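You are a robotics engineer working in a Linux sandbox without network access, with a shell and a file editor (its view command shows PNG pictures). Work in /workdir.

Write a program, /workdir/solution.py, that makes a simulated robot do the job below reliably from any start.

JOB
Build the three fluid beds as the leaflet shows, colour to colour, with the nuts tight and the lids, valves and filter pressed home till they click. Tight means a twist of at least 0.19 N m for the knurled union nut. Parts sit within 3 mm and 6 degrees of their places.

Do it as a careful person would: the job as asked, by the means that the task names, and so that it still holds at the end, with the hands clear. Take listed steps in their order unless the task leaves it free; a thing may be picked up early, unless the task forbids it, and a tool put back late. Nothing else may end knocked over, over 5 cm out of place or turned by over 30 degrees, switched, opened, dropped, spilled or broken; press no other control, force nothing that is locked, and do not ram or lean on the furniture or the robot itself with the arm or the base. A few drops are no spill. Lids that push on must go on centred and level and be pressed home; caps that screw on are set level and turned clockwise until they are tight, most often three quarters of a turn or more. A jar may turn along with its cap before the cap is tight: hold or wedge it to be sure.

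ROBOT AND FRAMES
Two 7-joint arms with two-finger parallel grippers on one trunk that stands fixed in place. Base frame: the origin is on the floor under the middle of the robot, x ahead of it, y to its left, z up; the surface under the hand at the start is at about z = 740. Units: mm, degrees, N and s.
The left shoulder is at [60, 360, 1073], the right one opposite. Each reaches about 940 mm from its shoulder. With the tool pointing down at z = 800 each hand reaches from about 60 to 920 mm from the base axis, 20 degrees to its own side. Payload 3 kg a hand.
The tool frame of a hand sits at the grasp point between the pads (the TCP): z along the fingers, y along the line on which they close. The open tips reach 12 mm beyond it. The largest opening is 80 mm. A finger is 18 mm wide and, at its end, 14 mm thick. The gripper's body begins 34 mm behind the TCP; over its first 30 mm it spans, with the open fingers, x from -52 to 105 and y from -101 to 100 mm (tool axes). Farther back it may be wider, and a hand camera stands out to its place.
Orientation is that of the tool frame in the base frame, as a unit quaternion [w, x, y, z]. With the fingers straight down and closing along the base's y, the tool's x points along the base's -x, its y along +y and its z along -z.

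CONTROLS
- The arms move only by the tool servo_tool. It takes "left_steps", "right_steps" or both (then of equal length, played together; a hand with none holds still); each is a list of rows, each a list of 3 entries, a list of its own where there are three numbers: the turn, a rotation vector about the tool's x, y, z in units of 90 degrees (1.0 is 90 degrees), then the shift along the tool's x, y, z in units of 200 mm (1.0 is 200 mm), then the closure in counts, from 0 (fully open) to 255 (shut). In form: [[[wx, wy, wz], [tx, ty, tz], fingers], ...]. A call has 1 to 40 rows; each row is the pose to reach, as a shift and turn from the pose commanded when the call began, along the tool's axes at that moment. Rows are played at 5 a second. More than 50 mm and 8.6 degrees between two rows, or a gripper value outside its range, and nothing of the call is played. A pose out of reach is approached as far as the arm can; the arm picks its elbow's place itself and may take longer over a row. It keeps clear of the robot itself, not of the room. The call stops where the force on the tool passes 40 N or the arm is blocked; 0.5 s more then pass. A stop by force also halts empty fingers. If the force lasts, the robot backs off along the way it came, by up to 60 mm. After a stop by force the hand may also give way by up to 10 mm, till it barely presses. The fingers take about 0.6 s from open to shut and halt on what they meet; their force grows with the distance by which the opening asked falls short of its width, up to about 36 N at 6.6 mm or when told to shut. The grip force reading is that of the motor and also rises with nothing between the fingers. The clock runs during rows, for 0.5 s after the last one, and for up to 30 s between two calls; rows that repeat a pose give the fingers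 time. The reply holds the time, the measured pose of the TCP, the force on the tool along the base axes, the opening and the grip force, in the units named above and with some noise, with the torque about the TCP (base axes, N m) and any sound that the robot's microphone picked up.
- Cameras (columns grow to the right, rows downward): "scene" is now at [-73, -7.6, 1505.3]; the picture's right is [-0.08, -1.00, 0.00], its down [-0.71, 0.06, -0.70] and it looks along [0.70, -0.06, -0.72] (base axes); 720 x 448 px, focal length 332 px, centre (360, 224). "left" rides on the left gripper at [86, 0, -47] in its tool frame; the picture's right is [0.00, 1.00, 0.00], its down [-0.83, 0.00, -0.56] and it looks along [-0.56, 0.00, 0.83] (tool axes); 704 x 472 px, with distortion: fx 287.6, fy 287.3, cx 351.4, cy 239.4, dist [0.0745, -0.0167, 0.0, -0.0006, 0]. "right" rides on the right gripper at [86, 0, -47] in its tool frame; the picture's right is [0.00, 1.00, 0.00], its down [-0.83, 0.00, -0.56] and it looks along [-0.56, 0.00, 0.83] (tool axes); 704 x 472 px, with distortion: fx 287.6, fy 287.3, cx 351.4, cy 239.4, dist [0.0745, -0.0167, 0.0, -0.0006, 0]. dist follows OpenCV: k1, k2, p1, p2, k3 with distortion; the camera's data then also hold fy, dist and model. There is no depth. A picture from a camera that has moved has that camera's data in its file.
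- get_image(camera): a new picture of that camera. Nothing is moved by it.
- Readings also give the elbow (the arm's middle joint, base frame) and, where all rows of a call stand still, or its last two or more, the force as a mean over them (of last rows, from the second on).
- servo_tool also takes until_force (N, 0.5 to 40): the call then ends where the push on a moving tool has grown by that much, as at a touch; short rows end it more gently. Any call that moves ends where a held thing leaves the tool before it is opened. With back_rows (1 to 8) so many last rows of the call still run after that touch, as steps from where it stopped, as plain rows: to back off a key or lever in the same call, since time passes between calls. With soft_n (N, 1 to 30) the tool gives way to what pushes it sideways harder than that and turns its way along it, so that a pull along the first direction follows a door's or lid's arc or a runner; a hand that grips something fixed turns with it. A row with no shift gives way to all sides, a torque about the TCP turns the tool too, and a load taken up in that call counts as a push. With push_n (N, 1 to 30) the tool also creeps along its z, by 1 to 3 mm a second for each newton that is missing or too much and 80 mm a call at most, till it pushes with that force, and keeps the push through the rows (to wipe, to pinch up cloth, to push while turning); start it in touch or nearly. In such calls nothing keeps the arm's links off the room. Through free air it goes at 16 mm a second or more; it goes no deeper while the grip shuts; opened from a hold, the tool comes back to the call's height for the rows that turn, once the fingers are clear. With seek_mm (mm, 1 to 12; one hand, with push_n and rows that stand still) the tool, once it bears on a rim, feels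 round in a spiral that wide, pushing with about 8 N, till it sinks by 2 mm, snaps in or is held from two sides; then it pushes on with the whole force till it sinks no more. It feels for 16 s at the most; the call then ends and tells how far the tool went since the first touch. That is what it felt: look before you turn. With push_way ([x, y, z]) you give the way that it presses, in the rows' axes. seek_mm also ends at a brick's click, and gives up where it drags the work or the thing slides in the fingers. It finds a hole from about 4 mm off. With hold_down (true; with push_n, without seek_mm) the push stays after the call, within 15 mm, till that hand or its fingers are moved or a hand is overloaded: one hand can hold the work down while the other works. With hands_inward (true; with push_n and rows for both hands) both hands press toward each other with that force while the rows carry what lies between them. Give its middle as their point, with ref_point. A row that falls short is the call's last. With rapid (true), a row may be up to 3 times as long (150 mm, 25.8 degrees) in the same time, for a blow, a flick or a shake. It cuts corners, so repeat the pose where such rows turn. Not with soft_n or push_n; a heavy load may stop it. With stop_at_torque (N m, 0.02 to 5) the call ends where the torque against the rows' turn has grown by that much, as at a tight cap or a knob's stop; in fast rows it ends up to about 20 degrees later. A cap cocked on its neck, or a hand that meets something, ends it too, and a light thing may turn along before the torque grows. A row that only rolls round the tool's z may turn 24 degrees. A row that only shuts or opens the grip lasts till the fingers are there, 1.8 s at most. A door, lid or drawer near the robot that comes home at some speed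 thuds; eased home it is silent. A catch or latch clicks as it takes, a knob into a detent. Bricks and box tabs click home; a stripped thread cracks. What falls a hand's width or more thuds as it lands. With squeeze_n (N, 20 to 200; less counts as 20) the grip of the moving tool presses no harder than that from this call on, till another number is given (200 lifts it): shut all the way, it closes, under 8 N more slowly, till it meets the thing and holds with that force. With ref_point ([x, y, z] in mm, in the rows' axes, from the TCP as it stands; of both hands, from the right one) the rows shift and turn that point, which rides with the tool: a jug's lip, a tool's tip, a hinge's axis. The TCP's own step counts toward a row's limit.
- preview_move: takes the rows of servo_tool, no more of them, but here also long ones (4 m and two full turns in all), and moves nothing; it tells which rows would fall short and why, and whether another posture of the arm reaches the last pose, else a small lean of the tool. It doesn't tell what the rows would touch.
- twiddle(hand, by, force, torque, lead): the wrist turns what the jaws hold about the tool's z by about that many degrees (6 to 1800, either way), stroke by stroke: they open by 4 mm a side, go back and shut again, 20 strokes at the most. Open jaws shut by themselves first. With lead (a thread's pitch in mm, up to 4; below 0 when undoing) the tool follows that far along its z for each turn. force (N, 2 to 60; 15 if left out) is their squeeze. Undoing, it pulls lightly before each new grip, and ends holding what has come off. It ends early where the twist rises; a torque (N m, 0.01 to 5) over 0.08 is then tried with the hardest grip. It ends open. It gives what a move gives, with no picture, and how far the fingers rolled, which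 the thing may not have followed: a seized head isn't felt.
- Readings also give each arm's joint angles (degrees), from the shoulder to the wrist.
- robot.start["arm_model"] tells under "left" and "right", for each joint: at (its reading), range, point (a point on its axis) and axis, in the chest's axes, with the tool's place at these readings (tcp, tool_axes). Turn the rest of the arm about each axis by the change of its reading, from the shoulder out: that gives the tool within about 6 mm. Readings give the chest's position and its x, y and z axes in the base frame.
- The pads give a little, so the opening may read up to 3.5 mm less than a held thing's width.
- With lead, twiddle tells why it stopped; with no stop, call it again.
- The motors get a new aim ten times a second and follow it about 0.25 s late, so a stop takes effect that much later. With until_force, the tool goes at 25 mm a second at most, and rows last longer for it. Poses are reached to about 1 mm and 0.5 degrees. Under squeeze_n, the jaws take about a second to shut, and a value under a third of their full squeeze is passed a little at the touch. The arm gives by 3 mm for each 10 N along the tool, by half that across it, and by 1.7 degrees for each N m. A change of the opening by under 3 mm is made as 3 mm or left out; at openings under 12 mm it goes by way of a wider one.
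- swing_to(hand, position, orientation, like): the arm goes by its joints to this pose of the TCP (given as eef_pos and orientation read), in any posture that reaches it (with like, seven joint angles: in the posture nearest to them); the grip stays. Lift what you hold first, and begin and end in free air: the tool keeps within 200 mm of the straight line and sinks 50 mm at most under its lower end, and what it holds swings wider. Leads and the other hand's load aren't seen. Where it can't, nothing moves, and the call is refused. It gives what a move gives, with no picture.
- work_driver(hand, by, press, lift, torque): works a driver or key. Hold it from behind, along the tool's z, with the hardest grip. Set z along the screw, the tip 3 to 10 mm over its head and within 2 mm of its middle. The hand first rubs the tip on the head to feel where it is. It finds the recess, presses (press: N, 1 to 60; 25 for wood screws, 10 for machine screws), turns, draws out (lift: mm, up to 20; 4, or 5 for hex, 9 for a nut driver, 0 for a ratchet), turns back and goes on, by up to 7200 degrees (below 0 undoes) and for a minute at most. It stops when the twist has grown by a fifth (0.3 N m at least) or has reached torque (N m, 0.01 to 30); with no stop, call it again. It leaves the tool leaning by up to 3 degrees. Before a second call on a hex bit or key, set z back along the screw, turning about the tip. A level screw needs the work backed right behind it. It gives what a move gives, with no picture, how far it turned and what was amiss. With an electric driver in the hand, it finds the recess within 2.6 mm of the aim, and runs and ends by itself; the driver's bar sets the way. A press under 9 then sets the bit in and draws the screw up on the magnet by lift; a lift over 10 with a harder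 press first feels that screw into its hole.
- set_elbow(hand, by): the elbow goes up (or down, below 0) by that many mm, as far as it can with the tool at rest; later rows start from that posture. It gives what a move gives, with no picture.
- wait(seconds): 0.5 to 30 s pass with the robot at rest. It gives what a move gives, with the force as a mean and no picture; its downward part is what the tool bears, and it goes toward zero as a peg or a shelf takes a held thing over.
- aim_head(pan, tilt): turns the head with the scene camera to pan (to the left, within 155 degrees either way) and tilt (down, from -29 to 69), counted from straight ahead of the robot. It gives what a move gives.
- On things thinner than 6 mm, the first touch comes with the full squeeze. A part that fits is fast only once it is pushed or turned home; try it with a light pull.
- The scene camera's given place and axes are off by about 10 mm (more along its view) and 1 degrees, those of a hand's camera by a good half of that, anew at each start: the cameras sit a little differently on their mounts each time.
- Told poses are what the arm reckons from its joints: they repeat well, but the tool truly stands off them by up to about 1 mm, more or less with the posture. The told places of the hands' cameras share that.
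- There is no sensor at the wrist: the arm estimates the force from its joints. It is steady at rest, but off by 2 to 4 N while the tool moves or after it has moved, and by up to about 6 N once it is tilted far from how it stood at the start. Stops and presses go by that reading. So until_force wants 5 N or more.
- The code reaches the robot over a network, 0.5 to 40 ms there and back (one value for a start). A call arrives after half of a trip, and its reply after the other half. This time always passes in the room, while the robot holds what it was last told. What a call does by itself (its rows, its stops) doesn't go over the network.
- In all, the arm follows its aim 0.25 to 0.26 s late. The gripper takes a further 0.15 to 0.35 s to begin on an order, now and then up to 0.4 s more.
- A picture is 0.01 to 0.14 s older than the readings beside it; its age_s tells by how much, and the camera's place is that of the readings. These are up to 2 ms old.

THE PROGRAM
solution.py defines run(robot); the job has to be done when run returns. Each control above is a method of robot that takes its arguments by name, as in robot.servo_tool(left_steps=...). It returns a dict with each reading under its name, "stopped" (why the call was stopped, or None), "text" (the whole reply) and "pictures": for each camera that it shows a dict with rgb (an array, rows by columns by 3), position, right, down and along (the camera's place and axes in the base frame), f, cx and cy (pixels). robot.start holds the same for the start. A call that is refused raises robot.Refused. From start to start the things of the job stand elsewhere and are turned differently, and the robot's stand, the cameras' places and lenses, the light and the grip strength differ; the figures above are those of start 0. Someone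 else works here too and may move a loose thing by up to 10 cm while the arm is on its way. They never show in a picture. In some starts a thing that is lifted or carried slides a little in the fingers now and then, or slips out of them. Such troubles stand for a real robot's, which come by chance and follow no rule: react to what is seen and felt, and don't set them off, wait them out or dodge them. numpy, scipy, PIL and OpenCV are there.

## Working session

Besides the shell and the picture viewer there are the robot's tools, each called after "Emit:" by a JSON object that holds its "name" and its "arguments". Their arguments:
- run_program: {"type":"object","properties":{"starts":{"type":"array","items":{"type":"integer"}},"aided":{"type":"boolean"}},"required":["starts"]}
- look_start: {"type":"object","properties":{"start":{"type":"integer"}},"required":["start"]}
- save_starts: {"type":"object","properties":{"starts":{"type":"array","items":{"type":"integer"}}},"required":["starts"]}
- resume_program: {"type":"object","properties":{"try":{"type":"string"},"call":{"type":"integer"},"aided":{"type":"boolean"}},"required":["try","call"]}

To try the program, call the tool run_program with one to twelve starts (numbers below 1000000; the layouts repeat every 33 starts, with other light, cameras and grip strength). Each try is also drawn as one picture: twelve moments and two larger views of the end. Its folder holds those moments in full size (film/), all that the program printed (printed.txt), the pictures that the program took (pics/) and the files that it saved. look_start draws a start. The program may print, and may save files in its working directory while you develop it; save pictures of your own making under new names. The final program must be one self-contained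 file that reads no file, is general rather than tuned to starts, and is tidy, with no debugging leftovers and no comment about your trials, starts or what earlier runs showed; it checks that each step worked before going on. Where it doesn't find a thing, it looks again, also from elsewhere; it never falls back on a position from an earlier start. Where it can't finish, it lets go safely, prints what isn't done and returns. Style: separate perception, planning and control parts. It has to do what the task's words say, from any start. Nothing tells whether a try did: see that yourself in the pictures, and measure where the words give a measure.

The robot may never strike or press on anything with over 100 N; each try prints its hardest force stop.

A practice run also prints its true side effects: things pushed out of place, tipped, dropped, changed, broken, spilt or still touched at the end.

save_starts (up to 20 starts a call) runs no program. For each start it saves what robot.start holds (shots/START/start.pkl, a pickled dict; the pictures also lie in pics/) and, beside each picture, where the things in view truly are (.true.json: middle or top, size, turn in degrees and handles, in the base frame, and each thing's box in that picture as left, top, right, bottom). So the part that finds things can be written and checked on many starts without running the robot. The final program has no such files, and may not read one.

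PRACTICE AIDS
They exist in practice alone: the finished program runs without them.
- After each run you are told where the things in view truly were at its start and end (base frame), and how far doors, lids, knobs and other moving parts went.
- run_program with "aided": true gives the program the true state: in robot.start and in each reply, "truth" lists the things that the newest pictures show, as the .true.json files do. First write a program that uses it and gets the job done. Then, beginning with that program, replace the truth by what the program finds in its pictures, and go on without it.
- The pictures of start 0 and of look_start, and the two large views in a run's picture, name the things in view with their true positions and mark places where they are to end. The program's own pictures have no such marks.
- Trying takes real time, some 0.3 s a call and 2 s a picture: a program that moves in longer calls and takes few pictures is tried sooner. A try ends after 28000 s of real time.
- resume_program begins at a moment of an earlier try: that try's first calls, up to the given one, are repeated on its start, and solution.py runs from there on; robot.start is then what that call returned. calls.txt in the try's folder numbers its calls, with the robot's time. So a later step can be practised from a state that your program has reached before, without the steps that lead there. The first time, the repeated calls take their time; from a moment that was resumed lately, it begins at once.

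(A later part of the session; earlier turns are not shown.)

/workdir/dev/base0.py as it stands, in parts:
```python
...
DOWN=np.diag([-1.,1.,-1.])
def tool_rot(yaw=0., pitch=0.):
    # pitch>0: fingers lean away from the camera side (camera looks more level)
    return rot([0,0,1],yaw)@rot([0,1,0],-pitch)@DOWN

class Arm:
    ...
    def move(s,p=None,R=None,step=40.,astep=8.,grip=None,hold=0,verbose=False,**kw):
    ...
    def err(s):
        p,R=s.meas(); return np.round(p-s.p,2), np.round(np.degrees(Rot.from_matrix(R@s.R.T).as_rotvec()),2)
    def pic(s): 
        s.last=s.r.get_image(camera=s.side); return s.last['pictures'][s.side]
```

```bash
cd /workdir; sed -i 's/s.last=s.r.get_image(camera=s.side); return s.last\[/s.shot=s.r.get_image(camera=s.side); return s.shot[/' dev/base0.py; head -c 600 runs/002_start0/printed.txt; echo; ls -R runs/002_start0 | head -40; cat runs/002_start0/calls.txt | cut -c1-300; cat dev/base0.py > solution.py; cat >> solution.py <<'E'
def run(robot):
    L=Arm(robot,'left'); Rr=Arm(robot,'right')
    r=Rr.move([450,-450,1050],DOWN)
    for p,R in [([760,60,1010],tool_rot(0,25)),([820,30,980],tool_rot(0,35)),([800,-90,980],tool_rot(0,35)),([790,-90,880],tool_rot(0,35)),([820,30,880],tool_rot(0,35)),([560,-40,1000],tool_rot(0,-30)),([580,-40,900],tool_rot(0,-30)),([560,-40,830],tool_rot(0,20)),([640,40,850],tool_rot(0,0))]:
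        L.move(p,R); print(L.err(), L.last['stopped'], L.last['left_joint angles'])
        t=time.time(); L.pic(); print(time.time()-t, L.last['clock'])
    print(L.shot['text'], L.shot.keys()); print({(t['name'],tuple(t['size'])) for t in L.shot.get('truth')})
E
```

```text
/workdir/runs/002_start0 ['.link', 'solution.py', 'printed.txt', 'pics'] ['Refused', 'start']
[{'name': 'porous disc', 'centre': [746.0, 100.0, 745.0], 'size': [45.0, 45.0, 10.0], 'yaw': 138.0, 'tilt': 0, 'foot_top_z': [740.0, 750.0]}, {'name': 'sealing ring', 'centre': [517.0, 212.0, 744.0], 'size': [45.0, 45.0, 8.0], 'yaw': 179.0, 'tilt': 0, 'foot_top_z': [740.0, 748.0]}, {'name': 'powder tube', 'centre': [726.0, -350.0, 771.0], 'size': [45.0, 45.0, 62.0], 'yaw': -117.0, 'tilt': 0, 'foot_top_z': [740.0, 802.0]}, {'name': 'porous disc', 'centre': [675.0, 189.0, 745.0], 'size': [45.0, 45.0, 10
runs/002_start0:
calls.txt
film
film.png
pics
printed.txt
solution.py

runs/002_start0/film:
00_0s.png
01_0s.png
02_0s.png
03_0s.png
04_0s.png
05_0s.png
06_4s.png
07_4s.png
08_4s.png
09_4s.png
10_4s.png
11_4s.png

runs/002_start0/pics:
000_left.json
000_left.png
000_right.json
000_right.png
000_scene.json
000_scene.png
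003_left.json
003_left.png
1 1.7 s servo_tool
2 3.7 s servo_tool
3 3.7 s get_image
```

Emit:
{"name": "run_program", "arguments": {"starts": [0], "aided": true}}

```text
start 0: the program ran to its end; ended at 18 s after 19 calls; force stops 0; side effects: none; picture: runs/003_start0/film.png
truly, at the start (base frame, mm): porous disc middle [746.0, 100.0, 745.0], turned 138.0 degrees; sealing ring middle [517.0, 212.0, 744.0], turned 179.0 degrees; powder tube middle [726.0, -350.0, 771.0], turned -117.0 degrees; porous disc middle [675.0, 189.0, 745.0], turned -154.0 degrees; sealing ring middle [795.0, 178.0, 744.0], turned 143.0 degrees; powder tube middle [732.0, -222.0, 771.0], turned 163.0 degrees; porous disc middle [772.0, 403.0, 745.0], turned 10.0 degrees; sealing ring middle [544.0, 58.0, 744.0], turned -47.0 degrees; powder tube middle [837.0, -392.0, 771.0], turned 141.0 degrees; knurled union nut middle [585.0, -277.0, 749.0], turned 64.0 degrees; dust lid middle [500.0, -21.0, 747.0], turned 178.0 degrees; needle valve middle [654.0, 137.0, 748.0], turned 101.0 degrees; knurled union nut middle [540.0, -404.0, 749.0], turned -170.0 degrees; dust lid middle [798.0, 257.0, 747.0], turned 78.0 degrees; needle valve middle [536.0, 57.0, 752.0], turned 5.0 degrees; knurled union nut middle [650.0, -439.0, 749.0], turned 91.0 degrees
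truly, at the end (base frame, mm): porous disc middle [746.0, 100.0, 745.0], turned 138.0 degrees; sealing ring middle [517.0, 212.0, 744.0], turned 179.0 degrees; powder tube middle [726.0, -350.0, 771.0], turned -117.0 degrees; porous disc middle [675.0, 189.0, 745.0], turned -154.0 degrees; sealing ring middle [795.0, 178.0, 744.0], turned 143.0 degrees; powder tube middle [732.0, -222.0, 771.0], turned 163.0 degrees; porous disc middle [772.0, 403.0, 745.0], turned 10.0 degrees; sealing ring middle [544.0, 58.0, 744.0], turned -47.0 degrees; powder tube middle [837.0, -392.0, 771.0], turned 141.0 degrees; knurled union nut middle [585.0, -277.0, 749.0], turned 64.0 degrees; dust lid middle [500.0, -21.0, 747.0], turned 178.0 degrees; needle valve middle [654.0, 137.0, 748.0], turned 101.0 degrees; knurled union nut middle [540.0, -404.0, 749.0], turned -170.0 degrees; dust lid middle [798.0, 257.0, 747.0], turned 78.0 degrees; needle valve middle [536.0, 57.0, 752.0], turned 5.0 degrees; knurled union nut middle [650.0, -439.0, 749.0], turned 91.0 degrees
(array([ 0.3, -0.2,  0.4]), array([-0.07,  0.18,  0.34])) None [22.2, 31.0, 2.6, 90.9, -19.0, 36.8, 37.6]
0.6651992797851562 3.3
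(array([-0.3, -0.3,  0.4]), array([0.11, 0.09, 0.03])) None [26.6, 43.7, -3.1, 77.9, -25.6, 28.8, 44.3]
0.49898862838745117 4.4
(array([-0.1,  0.3,  1.1]), array([0.11, 0.09, 0.03])) None [35.7, 54.3, -3.7, 58.5, -25.1, 40.4, 49.7]
0.6488356590270996 6.6
(array([0.7, 0.4, 0.2]), array([0.11, 0.09, 0.03])) None [37.1, 60.8, -6.6, 61.5, -27.2, 31.5, 55.4]
0.543067216873169 8.4
(array([ 0.4, -0.4,  0.4]), array([ 0.11, -0.02,  0.03])) None [28.3, 53.1, -6.4, 76.5, -27.5, 20.9, 49.1]
0.548072338104248 10.6
(array([ 0.2,  0. , -0.3]), array([ 0.3 , -0.34, -0.2 ])) None [20.8, 38.2, 18.1, 74.0, 6.3, 93.4, 36.6]
0.6790955066680908 13.7
(array([ 0.1, -0.5, -0.2]), array([ 0.19, -0.2 , -0.17])) None [21.7, 47.6, 16.4, 72.6, 4.5, 85.9, 34.1]
0.5309820175170898 14.8
(array([1.2, 0.6, 0. ]), array([-0.34, -0.28, -0.06])) None [43.1, 32.3, -5.2, 116.2, -32.5, 18.2, 68.9]
0.5850484371185303 16.7
(array([-0.3, -0.3,  0.2]), array([-0.11,  0.11, -0.23])) None [18.2, 36.5, 11.9, 100.9, -10.0, 43.6, 34.9]
0.5684976577758789 17.9
taken dict_keys(['stopped', 'text', 'taken', 'truth', 'pictures'])
{('dust lid', (47.0, 47.0, 15.0)), ('knurled union nut', (59.0, 59.0, 19.0)), ('needle valve', (18.0, 18.0, 36.0)), ('powder tube', (45.0, 45.0, 62.0)), ('porous disc', (45.0, 45.0, 10.0)), ('sealing ring', (45.0, 45.0, 8.0))}
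```

```bash
cd /workdir; cat > dev/mont.py <<'E'
import sys
from PIL import Image
# usage: mont.py out cols scale rot180 files...
out,cols,sc,r=sys.argv[1],int(sys.argv[2]),float(sys.argv[3]),int(sys.argv[4])
ims=[]
for f in sys.argv[5:]:
    crop=None
    if ':' in f: f,c=f.split(':'); crop=tuple(map(int,c.split(',')))
    im=Image.open(f).convert('RGB')
    if crop: im=im.crop(crop)
    if r: im=im.rotate(180)
    ims.append(im.resize((int(im.width*sc),int(im.height*sc)),Image.LANCZOS))
w=max(i.width for i in ims);h=max(i.height for i in ims)
W=Image.new('RGB',(w*cols,h*((len(ims)+cols-1)//cols)))
for k,i in enumerate(ims): W.paste(i,(k%cols*w,k//cols*h))
W.save(out)
E
P=runs/003_start0/pics; ls $P; python3 dev/mont.py /tmp/m.png 2 1.3 1 $P/005_left.png $P/007_left.png $P/009_left.png $P/011_left.png;  python3 dev/mont.py /tmp/m2.png 2 1.3 1 $P/013_left.png $P/015_left.png $P/017_left.png $P/019_left.png
```

```text
000_left.json
000_left.png
000_right.json
000_right.png
000_scene.json
000_scene.png
003_left.json
003_left.png
005_left.json
005_left.png
008_left.json
008_left.png
010_left.json
010_left.png
012_left.json
012_left.png
015_left.json
015_left.png
017_left.json
017_left.png
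019_left.json
019_left.png
021_left.json
021_left.pngTraceback (most recent call last):
  File "/workdir/dev/mont.py", line 9, in <module>
    im=Image.open(f).convert('RGB')
       ~~~~~~~~~~^^^
    fp = builtins.open(filename, "rb")
FileNotFoundError: [Errno 2] No such file or directory: 'runs/003_start0/pics/007_left.png'
Traceback (most recent call last):
  File "/workdir/dev/mont.py", line 9, in <module>
    im=Image.open(f).convert('RGB')
       ~~~~~~~~~~^^^
FileNotFoundError: [Errno 2] No such file or directory: 'runs/003_start0/pics/013_left.png'
```

View /tmp/m.png

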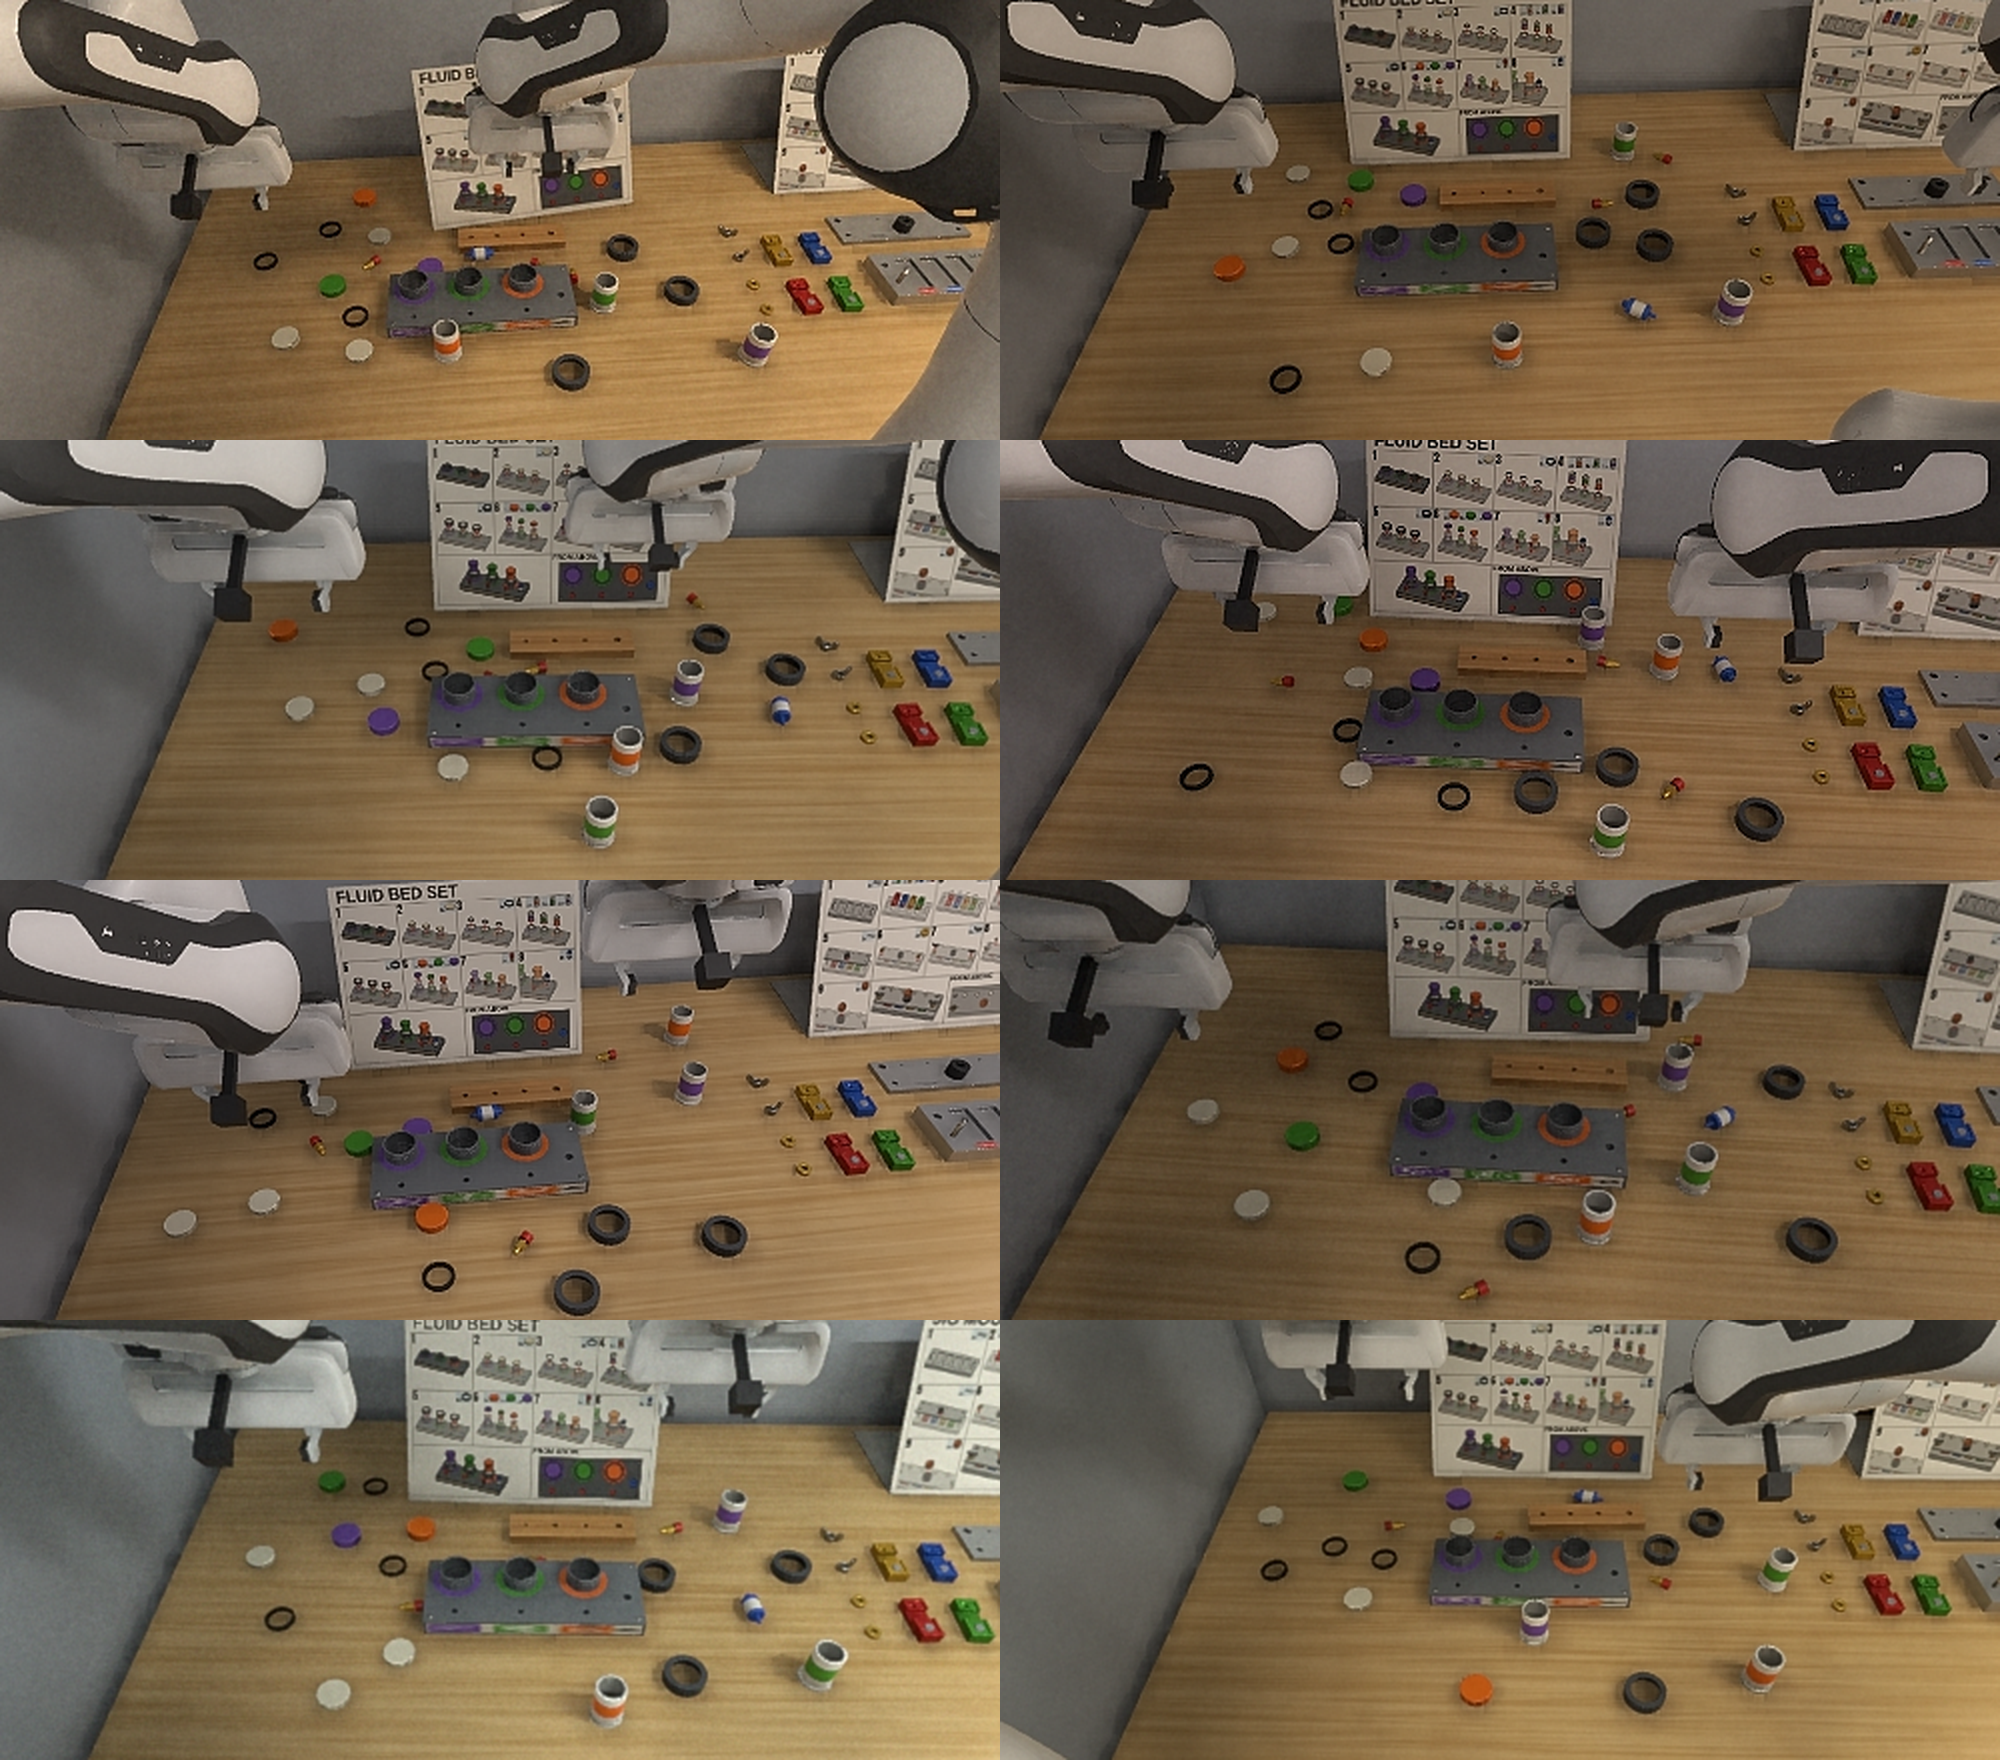

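View /tmp/m2.png

```text
The path /tmp/m2.png does not exist. Please provide a valid path.
```

```bash
cd /workdir; P=runs/003_start0/pics; cat runs/003_start0/calls.txt | tr '\n' ';'; python3 dev/mont.py /tmp/m.png 2 1.15 1 $P/005_left.png $P/008_left.png $P/012_left.png $P/010_left.png;  python3 dev/mont.py /tmp/m2.png 2 1.15 1 $P/015_left.png $P/017_left.png $P/019_left.png $P/021_left.png
```

```text
1 1.6 s servo_tool;2 3.3 s servo_tool;3 3.3 s get_image;4 4.4 s servo_tool;5 4.4 s get_image;6 6.6 s servo_tool;7 6.6 s get_image;8 8.4 s servo_tool;9 8.5 s get_image;10 10.6 s servo_tool;11 10.6 s get_image;12 13.7 s servo_tool;13 13.7 s get_image;14 14.8 s servo_tool;15 14.8 s get_image;16 16.7 s servo_tool;17 16.7 s get_image;18 17.9 s servo_tool;19 17.9 s get_image;
```

View /tmp/m.png

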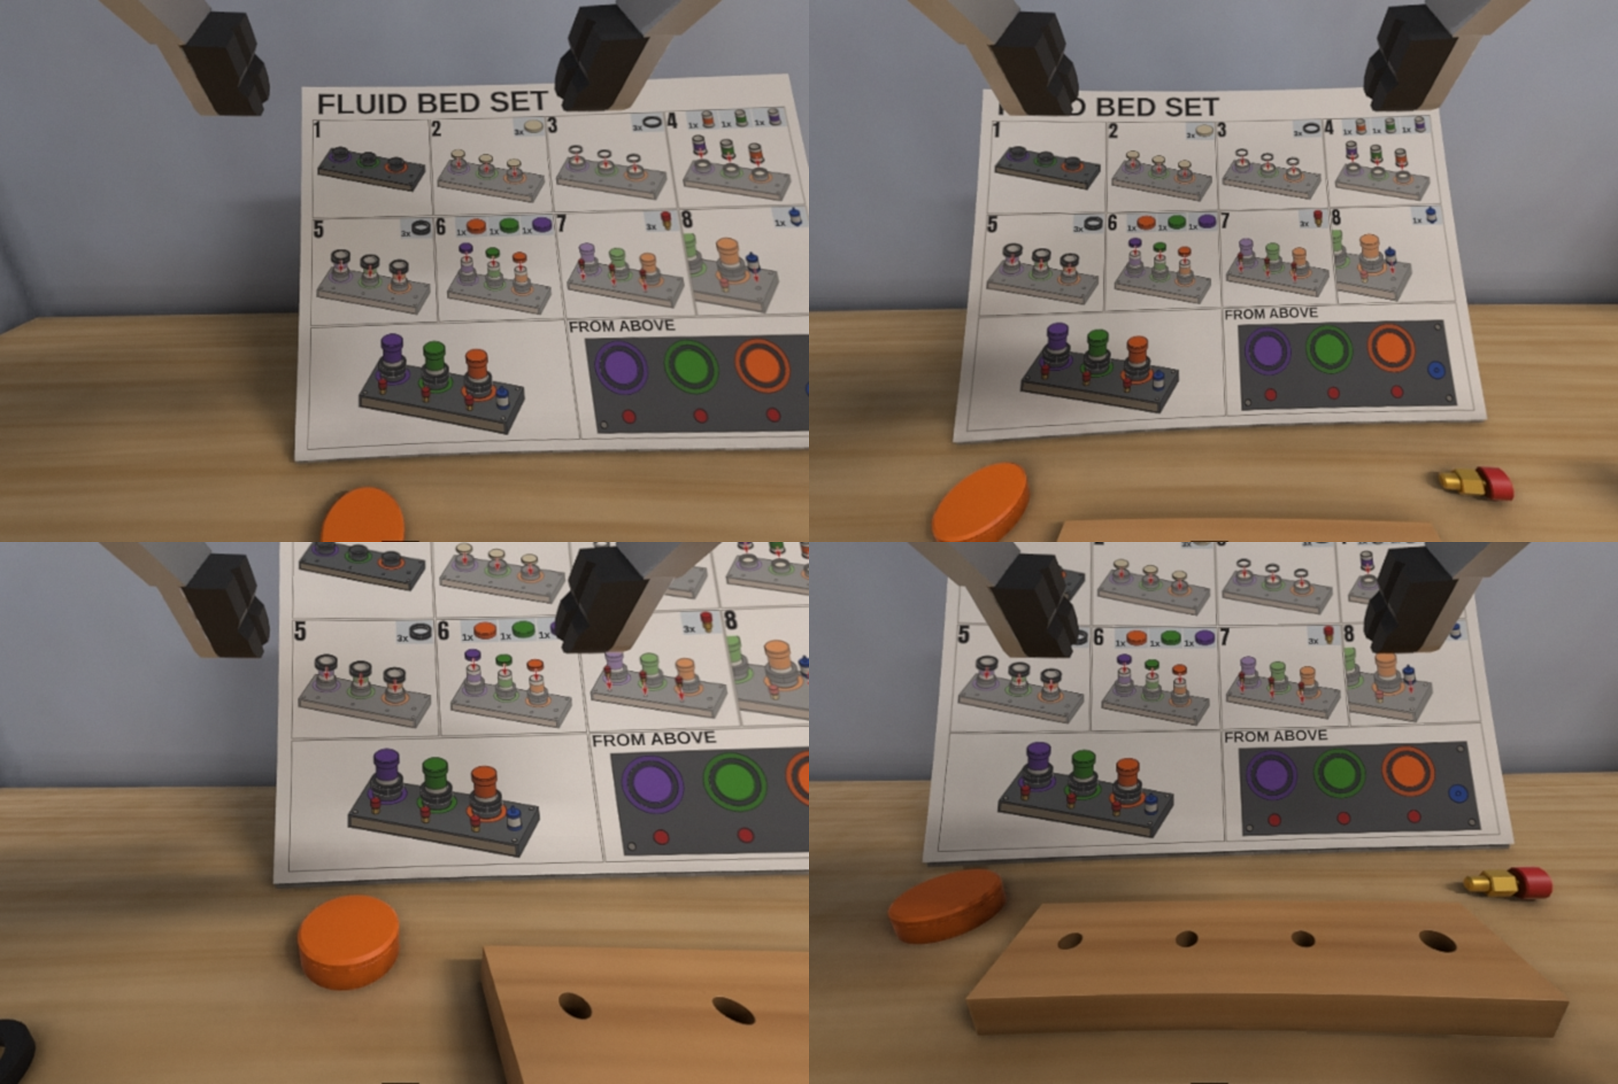

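View /tmp/m2.png

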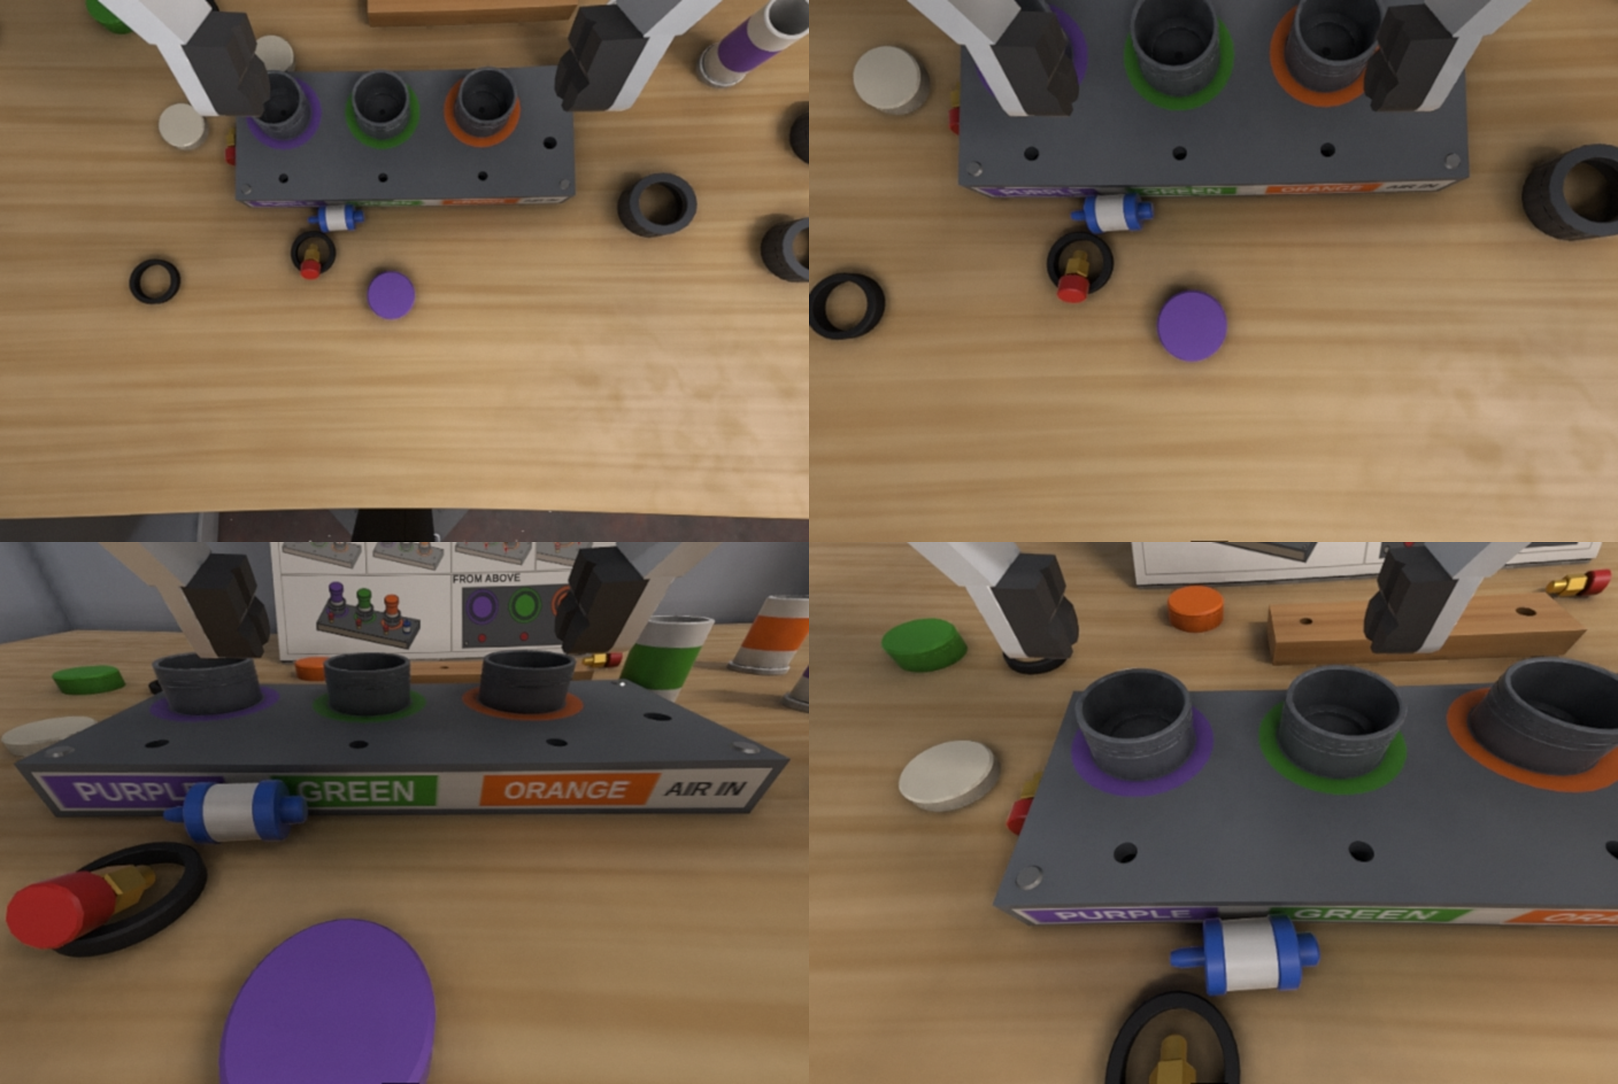

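```bash
cd /workdir
cat dev/base0.py > solution.py; cat >> solution.py <<'E'
CAM=np.array([86,0,-47.]); AL=np.array([-.5614,0,.8276]); DN=np.array([-.8276,0,-.5614])
def aim(target,R,dist,up=12):
    d=AL*np.cos(np.radians(up))-DN*np.sin(np.radians(up))
    return np.array(target)-R@(CAM+d*dist)
def run(robot):
    L=Arm(robot,'left'); Rr=Arm(robot,'right'); out=[]
    def shot(A,tag,p=None,R=None):
        if p is not None: A.move(p,R,hold=2)
        pic=A.pic(); out.append(dict(tag=tag,side=A.side,pic=pic,read={k:v for k,v in A.last.items() if k!='pictures'},cmd=(A.p,A.R)))
        if A.last['stopped'] or np.abs(A.err()[0]).max()>2: print(tag,A.err(),A.last['stopped'])
    Rr.move([450,-450,1050],DOWN); L.move([450,300,1050],DOWN)
    for A,sg in((L,1),(Rr,-1)):
        for yaw,pitch,dist in [(0,-25,300),(0,-20,200),(0,15,220),(-50*sg,-10,220),(-90*sg,0,220),(40*sg,-20,220),(0,0,170)]:
            R=tool_rot(yaw,pitch); shot(A,'man',aim([590,60,770],R,dist),R)
        A.move([450,350*sg,1000],DOWN)
    for A,tag,t,yaw in [(L,'disc',[415,181,745],0),(L,'ring',[392,308,744],0),(L,'lid',[815,250,747],-20),(L,'valve',[742,269,748],-30),(Rr,'tube',[483,-350,771],0),(Rr,'filter',[485,-220,752],0),(Rr,'nut',[626,-262,749],0),(Rr,'valve',[731,-190,748],0)]:
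        A.move([A.p[0],A.p[1],920])
        for pitch,dist in [(-25,150 if tag!='tube' else 175),(0,120 if tag!='tube' else 150),(25,150 if tag!='tube' else 140)]:
            R=tool_rot(yaw,pitch); p=aim(t,R,dist); p[2]=max(p[2],830 if A is Rr else 795)
            if pitch==25: p[2]=max(p[2],835 if A is Rr else 800)
            if pitch==-25: A.move([p[0],p[1],920],R)
            shot(A,tag,p,R)
    L.move([L.p[0],L.p[1],1000]); Rr.move([Rr.p[0],Rr.p[1],1000])
    L.move([520,170,1100],tool_rot(-90,45))
    for yaw in (0,90,-90):
        Rr.move([520,-110,980],tool_rot(yaw,0),hold=2); L.last=Rr.last; shot(L,'hand')
    pickle.dump(out,open('shots.pkl','wb'))
E
```

```text
(no output)
```

Emit:
{"name": "run_program", "arguments": {"starts": [2], "aided": true}}

```text
start 2: the program ran to its end; ended at 139 s after 105 calls; force stops 0; side effects: none; picture: runs/004_start2/film.png
truly, at the start (base frame, mm): porous disc middle [842.0, 372.0, 745.0], turned -105.0 degrees; sealing ring middle [392.0, 308.0, 744.0], turned 91.0 degrees; powder tube middle [483.0, -350.0, 771.0], turned -178.0 degrees; porous disc middle [415.0, 181.0, 745.0], turned -66.0 degrees; sealing ring middle [657.0, 266.0, 744.0], turned 11.0 degrees; powder tube middle [876.0, -246.0, 771.0], turned 124.0 degrees; porous disc middle [652.0, 359.0, 745.0], turned -64.0 degrees; sealing ring middle [744.0, 315.0, 744.0], turned 41.0 degrees; powder tube middle [420.0, -10.0, 771.0], turned -147.0 degrees; knurled union nut middle [659.0, -164.0, 749.0], turned -5.0 degrees; dust lid middle [770.0, 149.0, 747.0], turned -72.0 degrees; needle valve middle [742.0, 269.0, 748.0], turned -99.0 degrees; knurled union nut middle [626.0, -262.0, 749.0], turned -139.0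 degrees; dust lid middle [815.0, 250.0, 747.0], turned -88.0 degrees; needle valve middle [731.0, -190.0, 748.0], turned -85.0 degrees; knurled union nut middle [751.0, -263.0, 749.0], turned -172.0 degrees
truly, at the end (base frame, mm): sealing ring middle [392.0, 308.0, 744.0], turned 91.0 degrees; powder tube middle [483.0, -350.0, 771.0], turned -178.0 degrees; porous disc middle [415.0, 181.0, 745.0], turned -66.0 degrees; powder tube middle [876.0, -246.0, 771.0], turned 124.0 degrees; porous disc middle [652.0, 359.0, 745.0], turned -64.0 degrees; powder tube middle [420.0, -10.0, 771.0], turned -147.0 degrees; knurled union nut middle [659.0, -164.0, 749.0], turned -5.0 degrees; dust lid middle [770.0, 149.0, 747.0], turned -72.0 degrees; knurled union nut middle [626.0, -262.0, 749.0], turned -139.0 degrees; needle valve middle [731.0, -190.0, 748.0], turned -85.0 degrees; knurled union nut middle [751.0, -263.0, 749.0], turned -172.0 degrees; needle valve middle [855.0, -318.0, 748.0], turned 47.0 degrees; air filter middle [489.0, -214.0, 753.0], turned 57.0 degrees; valve holder middle [760.0, -3.0, 749.0], turned -90.0 degrees; thick washer middle [550.0, -430.0, 744.0], turned -90.0 degrees; thick washer middle [610.0, -430.0, 744.0], turned -90.0 degrees
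man (array([ -8.99, -18.3 ,   1.  ]), array([ 0.25, -0.87,  0.06])) None
man (array([ -7.13, -18.3 ,   1.31]), array([-0.09, -0.66,  0.13])) None
man (array([ -7.47, -19.  ,  -0.32]), array([ 0.03, -0.98, -0.23])) None
man (array([ -7.63, -19.25,   0.54]), array([ 0.27, -0.63,  0.02])) None
man (array([ -7.7 , -18.85,  -0.57]), array([-0.08, -0.89, -0.16])) None
man (array([ -7.87, -18.39,   0.72]), array([-0.03, -1.  ,  0.04])) None
man (array([ -7.  , -18.2 ,   0.14]), array([ 0.23, -1.03, -0.11])) None
ring (array([ 21.26, -87.  ,  17.52]), array([ -0.  , -34.52,   0.  ])) None
ring (array([ 30.55, -87.2 ,   4.85]), array([ -0.23, -34.55,  -0.12])) None
ring (array([ 37.17, -86.9 , -29.46]), array([ -0.14, -27.87,   0.09])) None
lid (array([-61.38, -83.99, 266.32]), array([ -0.52, -29.35,   0.53])) None
lid (array([-54.49, -84.06, 254.95]), array([ -0.69, -29.3 ,   0.35])) None
lid (array([-64.16, -84.76, 226.94]), array([ -0.43, -29.28,   0.57])) None
valve (array([-51.16, -84.73, 227.42]), array([ -0.6 , -29.02,   0.32])) None
valve (array([-45.89, -84.82, 217.45]), array([ -0.41, -29.27,   0.65])) None
valve (array([-55.76, -84.89, 191.04]), array([ -0.54, -29.14,   0.57])) None
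tube (array([ -7.88, -19.5 ,  -0.85]), array([ 0.09, -0.99, -0.14])) None
tube (array([ -7.04, -19.5 ,  -0.94]), array([ 0.23, -0.92, -0.11])) None
tube (array([ -7.16, -19.4 ,  -1.76]), array([-0.22, -0.54, -0.05])) None
filter (array([ -6.04, -18.7 ,  -1.  ]), array([ 0.02, -0.99,  0.11])) None
filter (array([ -5.95, -18.8 ,  -1.1 ]), array([-0.11, -1.15, -0.11])) None
filter (array([ -6.13, -18.4 ,  -2.16]), array([ 0.02, -0.77, -0.11])) None
nut (array([ -6.34, -18.4 ,   1.8 ]), array([-0.02, -0.87, -0.11])) None
nut (array([ -6.45, -18.4 ,   1.  ]), array([-0.11, -0.92, -0.11])) None
nut (array([ -7.13, -18.6 ,   0.54]), array([-0.02, -1.02,  0.11])) None
valve (array([-17.94, -25.1 ,   3.9 ]), array([ 0.11, -5.19, -0.02])) None
valve (array([-14.95, -24.8 ,   1.2 ]), array([ 0.23, -5.04, -0.11])) None
valve (array([-15.83, -24.6 ,  -2.86]), array([ 0.02, -5.27, -0.11])) None
hand (array([-153.2,  -85.1,   56.4]), array([ -0.4 , -29.13,   0.36])) None
hand (array([-153.2,  -85.3,   56.4]), array([ -0.4 , -29.13,   0.36])) None
hand (array([-153.1,  -85.4,   56.4]), array([ -0.4 , -29.13,   0.36])) None
```

```bash
cd /workdir; python3 -c "
import pickle,numpy as np
from PIL import Image
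S=pickle.load(open('runs/004_start2/shots.pkl','rb'))
for i,s in enumerate(S):
    r=s['read'];print(i,s['tag'],s['side'],r[s['side']+'_eef_pos'],r[s['side']+'_joint angles'], [l for l in r['text'].split('\n') if not l.startswith(('left','right','chest','head','clock'))])
    Image.fromarray(s['pic']['rgb']).save(f'/tmp/s{i}.png')
print(S[7]['read']['text'])
"; python3 dev/mont.py /tmp/m.png 3 0.75 1 /tmp/s{38,39,40}.png
```

```text
0 man left [662.8, 59.9, 990.2] [15.9, 44.9, 12.2, 62.2, 2.4, 96.2, 26.1] []
1 man left [647.2, 60.0, 896.3] [16.2, 42.1, 11.4, 80.9, 1.0, 75.7, 25.5] []
2 man left [552.1, 60.0, 922.5] [26.7, 12.8, 4.9, 130.0, -20.6, 25.8, 48.9] []
3 man left [609.2, 36.7, 923.9] [17.9, 30.6, 15.6, 97.0, -12.2, 63.5, -11.7] []
4 man left [589.9, 56.6, 927.2] [7.4, 22.3, 23.6, 112.9, -11.7, 47.2, -52.6] []
5 man left [633.1, 96.4, 916.1] [14.6, 29.9, 6.6, 99.2, 15.9, 62.1, 51.9] []
6 man left [611.7, 59.2, 880.8] [21.8, 27.9, 7.2, 109.7, -5.0, 42.8, 31.9] []
7 man right [654.0, 41.7, 991.7] [23.2, 65.3, 24.8, 27.6, -8.1, 109.0, 36.5] []
8 man right [640.1, 41.7, 897.6] [18.9, 52.7, 21.3, 64.7, -6.2, 81.0, 36.3] []
9 man right [544.9, 41.0, 921.9] [27.6, 20.9, 13.4, 117.7, -28.4, 32.6, 62.5] []
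10 man right [601.8, 63.9, 924.4] [19.8, 41.4, 25.2, 81.7, -19.3, 70.4, -1.3] []
11 man right [582.3, 44.2, 926.2] [7.0, 33.4, 35.4, 100.6, -24.3, 53.1, -37.3] []
12 man right [625.4, 5.3, 917.0] [14.6, 36.1, 17.2, 91.3, 9.4, 60.6, 63.9] []
13 man right [604.9, 41.8, 880.6] [21.3, 36.1, 17.3, 97.8, -14.4, 47.4, 45.2] []
14 disc left [480.2, 181.3, 815.4] [14.7, 22.8, 5.6, 127.9, 7.8, 53.3, 14.6] []
15 disc left [455.4, 180.7, 809.4] [22.3, 13.9, 1.7, 149.2, -2.3, 17.0, 26.1] []
16 disc left [402.0, 180.2, 840.6] [105.2, 31.8, -81.5, 162.7, -58.8, -21.9, 92.0] []
17 ring left [478.8, 221.0, 832.4] [3.8, 27.0, 23.4, 122.4, 147.7, -27.4, -127.7] []
18 ring left [463.3, 220.8, 813.0] [94.1, 37.0, -57.0, 142.9, 154.6, 11.0, -104.1] []
19 ring left [417.0, 221.1, 810.3] [136.2, 81.7, -55.9, 154.8, 163.6, 24.2, -56.0] []
20 lid left [815.2, 143.6, 1084.2] [33.4, 63.9, -56.9, 28.9, 40.9, 94.2, -9.1] []
21 lid left [798.8, 152.0, 1066.1] [66.5, 48.6, -66.7, 88.8, 51.4, 44.6, -29.2] []
22 lid left [739.4, 169.4, 1069.7] [66.5, 27.3, -47.3, 108.8, 90.3, 2.3, -78.7] []
23 valve left [747.6, 151.5, 1046.3] [64.1, 51.3, -67.5, 78.5, 35.2, 73.2, -26.6] []
24 valve left [731.4, 163.8, 1029.6] [77.3, 39.6, -67.1, 108.1, 48.6, 32.8, -41.2] []
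25 valve left [675.7, 190.2, 1034.8] [68.3, 17.7, -47.4, 117.4, 120.1, 3.1, -122.9] []
26 tube right [541.9, -369.5, 866.0] [-4.2, 19.7, 3.3, 122.3, -1.6, 62.0, 0.2] []
27 tube right [505.4, -369.5, 862.0] [-4.8, 5.9, 3.5, 148.6, -0.4, 24.6, -0.9] []
28 tube right [471.0, -369.4, 858.2] [-11.5, 6.2, 10.6, 167.2, 2.5, -18.9, -3.7] []
29 filter right [544.5, -238.7, 829.0] [31.2, 27.6, -19.2, 118.5, 15.8, 60.2, 1.3] []
30 filter right [519.8, -238.8, 828.9] [37.5, 16.0, -20.5, 142.4, 13.7, 22.1, 5.3] []
31 filter right [466.7, -238.4, 845.6] [61.1, 13.2, -37.2, 163.7, 10.5, -17.9, 15.7] []
32 nut right [685.2, -280.4, 831.8] [41.9, 59.8, -50.4, 81.1, 41.9, 85.4, -15.4] []
33 nut right [660.3, -280.4, 831.0] [59.2, 48.5, -54.9, 111.8, 53.7, 49.0, -25.2] []
34 nut right [606.7, -280.6, 845.3] [64.3, 34.3, -45.8, 130.5, 90.4, 11.6, -59.1] []
35 valve right [778.6, -215.1, 833.9] [10.1, 74.6, 0.9, 30.3, 2.8, 94.5, 10.2] []
36 valve right [756.8, -214.8, 831.2] [10.8, 43.6, 1.3, 91.7, -2.7, 39.8, 13.8] []
37 valve right [703.0, -214.6, 840.9] [27.6, 34.6, -16.2, 121.0, -11.5, -3.8, 28.4] []
38 hand left [366.8, 84.9, 1156.4] [150.9, 77.8, -134.1, 159.2, 96.0, 82.4, -118.7] []
39 hand left [366.8, 84.7, 1156.4] [150.9, 77.8, -134.1, 159.1, 96.0, 82.4, -118.7] []
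40 hand left [366.9, 84.6, 1156.4] [150.9, 77.8, -134.1, 159.1, 96.1, 82.4, -118.7] []
clock: 25.9
left_eef_pos: [449.7, 350.0, 999.8]
left_orientation: [-0.001, -0.001, 1.0, 0.0]
left_contact_force: [0.9, 1.0, -0.1]
left_moment: [-0.16, 0.08, -0.04]
left_width: 79.9
left_gripper_force: 0.1
left_joint angles: [5.1, -22.0, -3.7, 153.0, -1.9, 49.0, 3.1]
left_elbow: [19.1, 368.8, 1396.9]
right_eef_pos: [654.0, 41.7, 991.7]
right_orientation: [-0.209, -0.001, 0.978, 0.002]
right_contact_force: [-0.1, -2.5, 0.5]
right_moment: [0.3, 0.0, -0.03]
right_width: 79.9
right_gripper_force: 0.0
right_joint angles: [23.2, 65.3, 24.8, 27.6, -8.1, 109.0, 36.5]
right_elbow: [339.0, -203.0, 1136.9]
right hand out of reach, approached as far as the arm can: row 14 (row 14: the arm is stretched; short by 21.0 mm and 1.0 degrees)
right joints allow a turn about the tool's z of: [80.0, -250.0]
chest position: [-0.1, -0.1, 1073.1]
chest axes: [[1.0, 0.0001, 0.0], [-0.0001, 1.0, 0.0001], [0.0, -0.0001, 1.0]]
head pan, tilt: [-1.7, 49.4]
```

View /tmp/m.png

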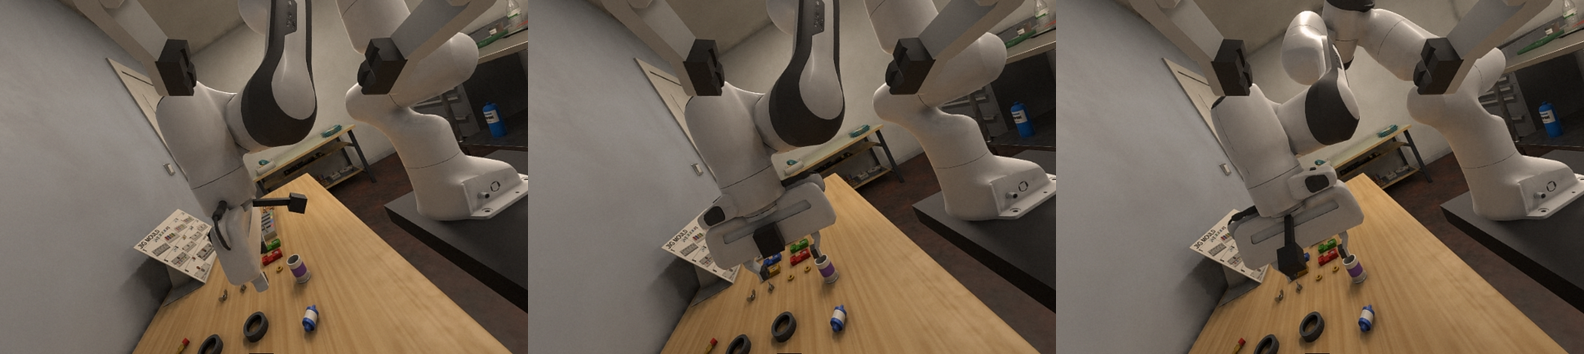

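```bash
cd /workdir
cat > dev/cam0.py <<'E'
import numpy as np, cv2
def proj(pic,P):
    P=np.atleast_2d(P)-pic['position']; z=P@pic['along']; x=P@pic['right']/z; y=P@pic['down']/z
    k1,k2,p1,p2,k3=pic.get('dist',[0]*5); r=x*x+y*y; g=1+k1*r+k2*r*r+k3*r**3
    return np.c_[pic['cx']+pic['f']*(x*g+2*p1*x*y+p2*(r+2*x*x)), pic['cy']+pic.get('fy',pic['f'])*(y*g+p1*(r+2*y*y)+2*p2*x*y)]
E
python3 -c "
import pickle,numpy as np,cv2,sys
sys.path.insert(0,'dev'); from cam0 import *
S=pickle.load(open('runs/004_start2/shots.pkl','rb'))
T=[]
for i,P in [(14,[415,181,745]),(16,[415,181,745]),(18,[392,308,744]),(26,[483,-350,775]),(27,[483,-350,775]),(28,[483,-350,775]),(29,[489,-214,753]),(31,[489,-214,753]),(32,[626,-262,749]),(33,[626,-262,749]),(34,[626,-262,749]),(35,[731,-190,748]),(37,[731,-190,748]),(6,[645,90,785]),(2,[645,90,785])]:
    p=S[i]['pic']; u=proj(p,P)[0]; d=np.linalg.norm(np.array(P)-p['position']); h=int(290*(48 if P[2]>770 else 30 if i>34 else 42)/d)
    c=cv2.getRectSubPix(p['rgb'],(2*h,2*h),tuple(np.clip(u,0,[703,471]))); c=cv2.resize(c,(320,320),interpolation=cv2.INTER_CUBIC)[::-1,::-1]
    T.append((255*(c/255.)**0.7).astype(np.uint8))
cv2.imwrite('/tmp/m.png',np.vstack([np.hstack(T[k:k+5]) for k in (0,5,10)])[...,::-1])
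"
```

```text
(no output)
```

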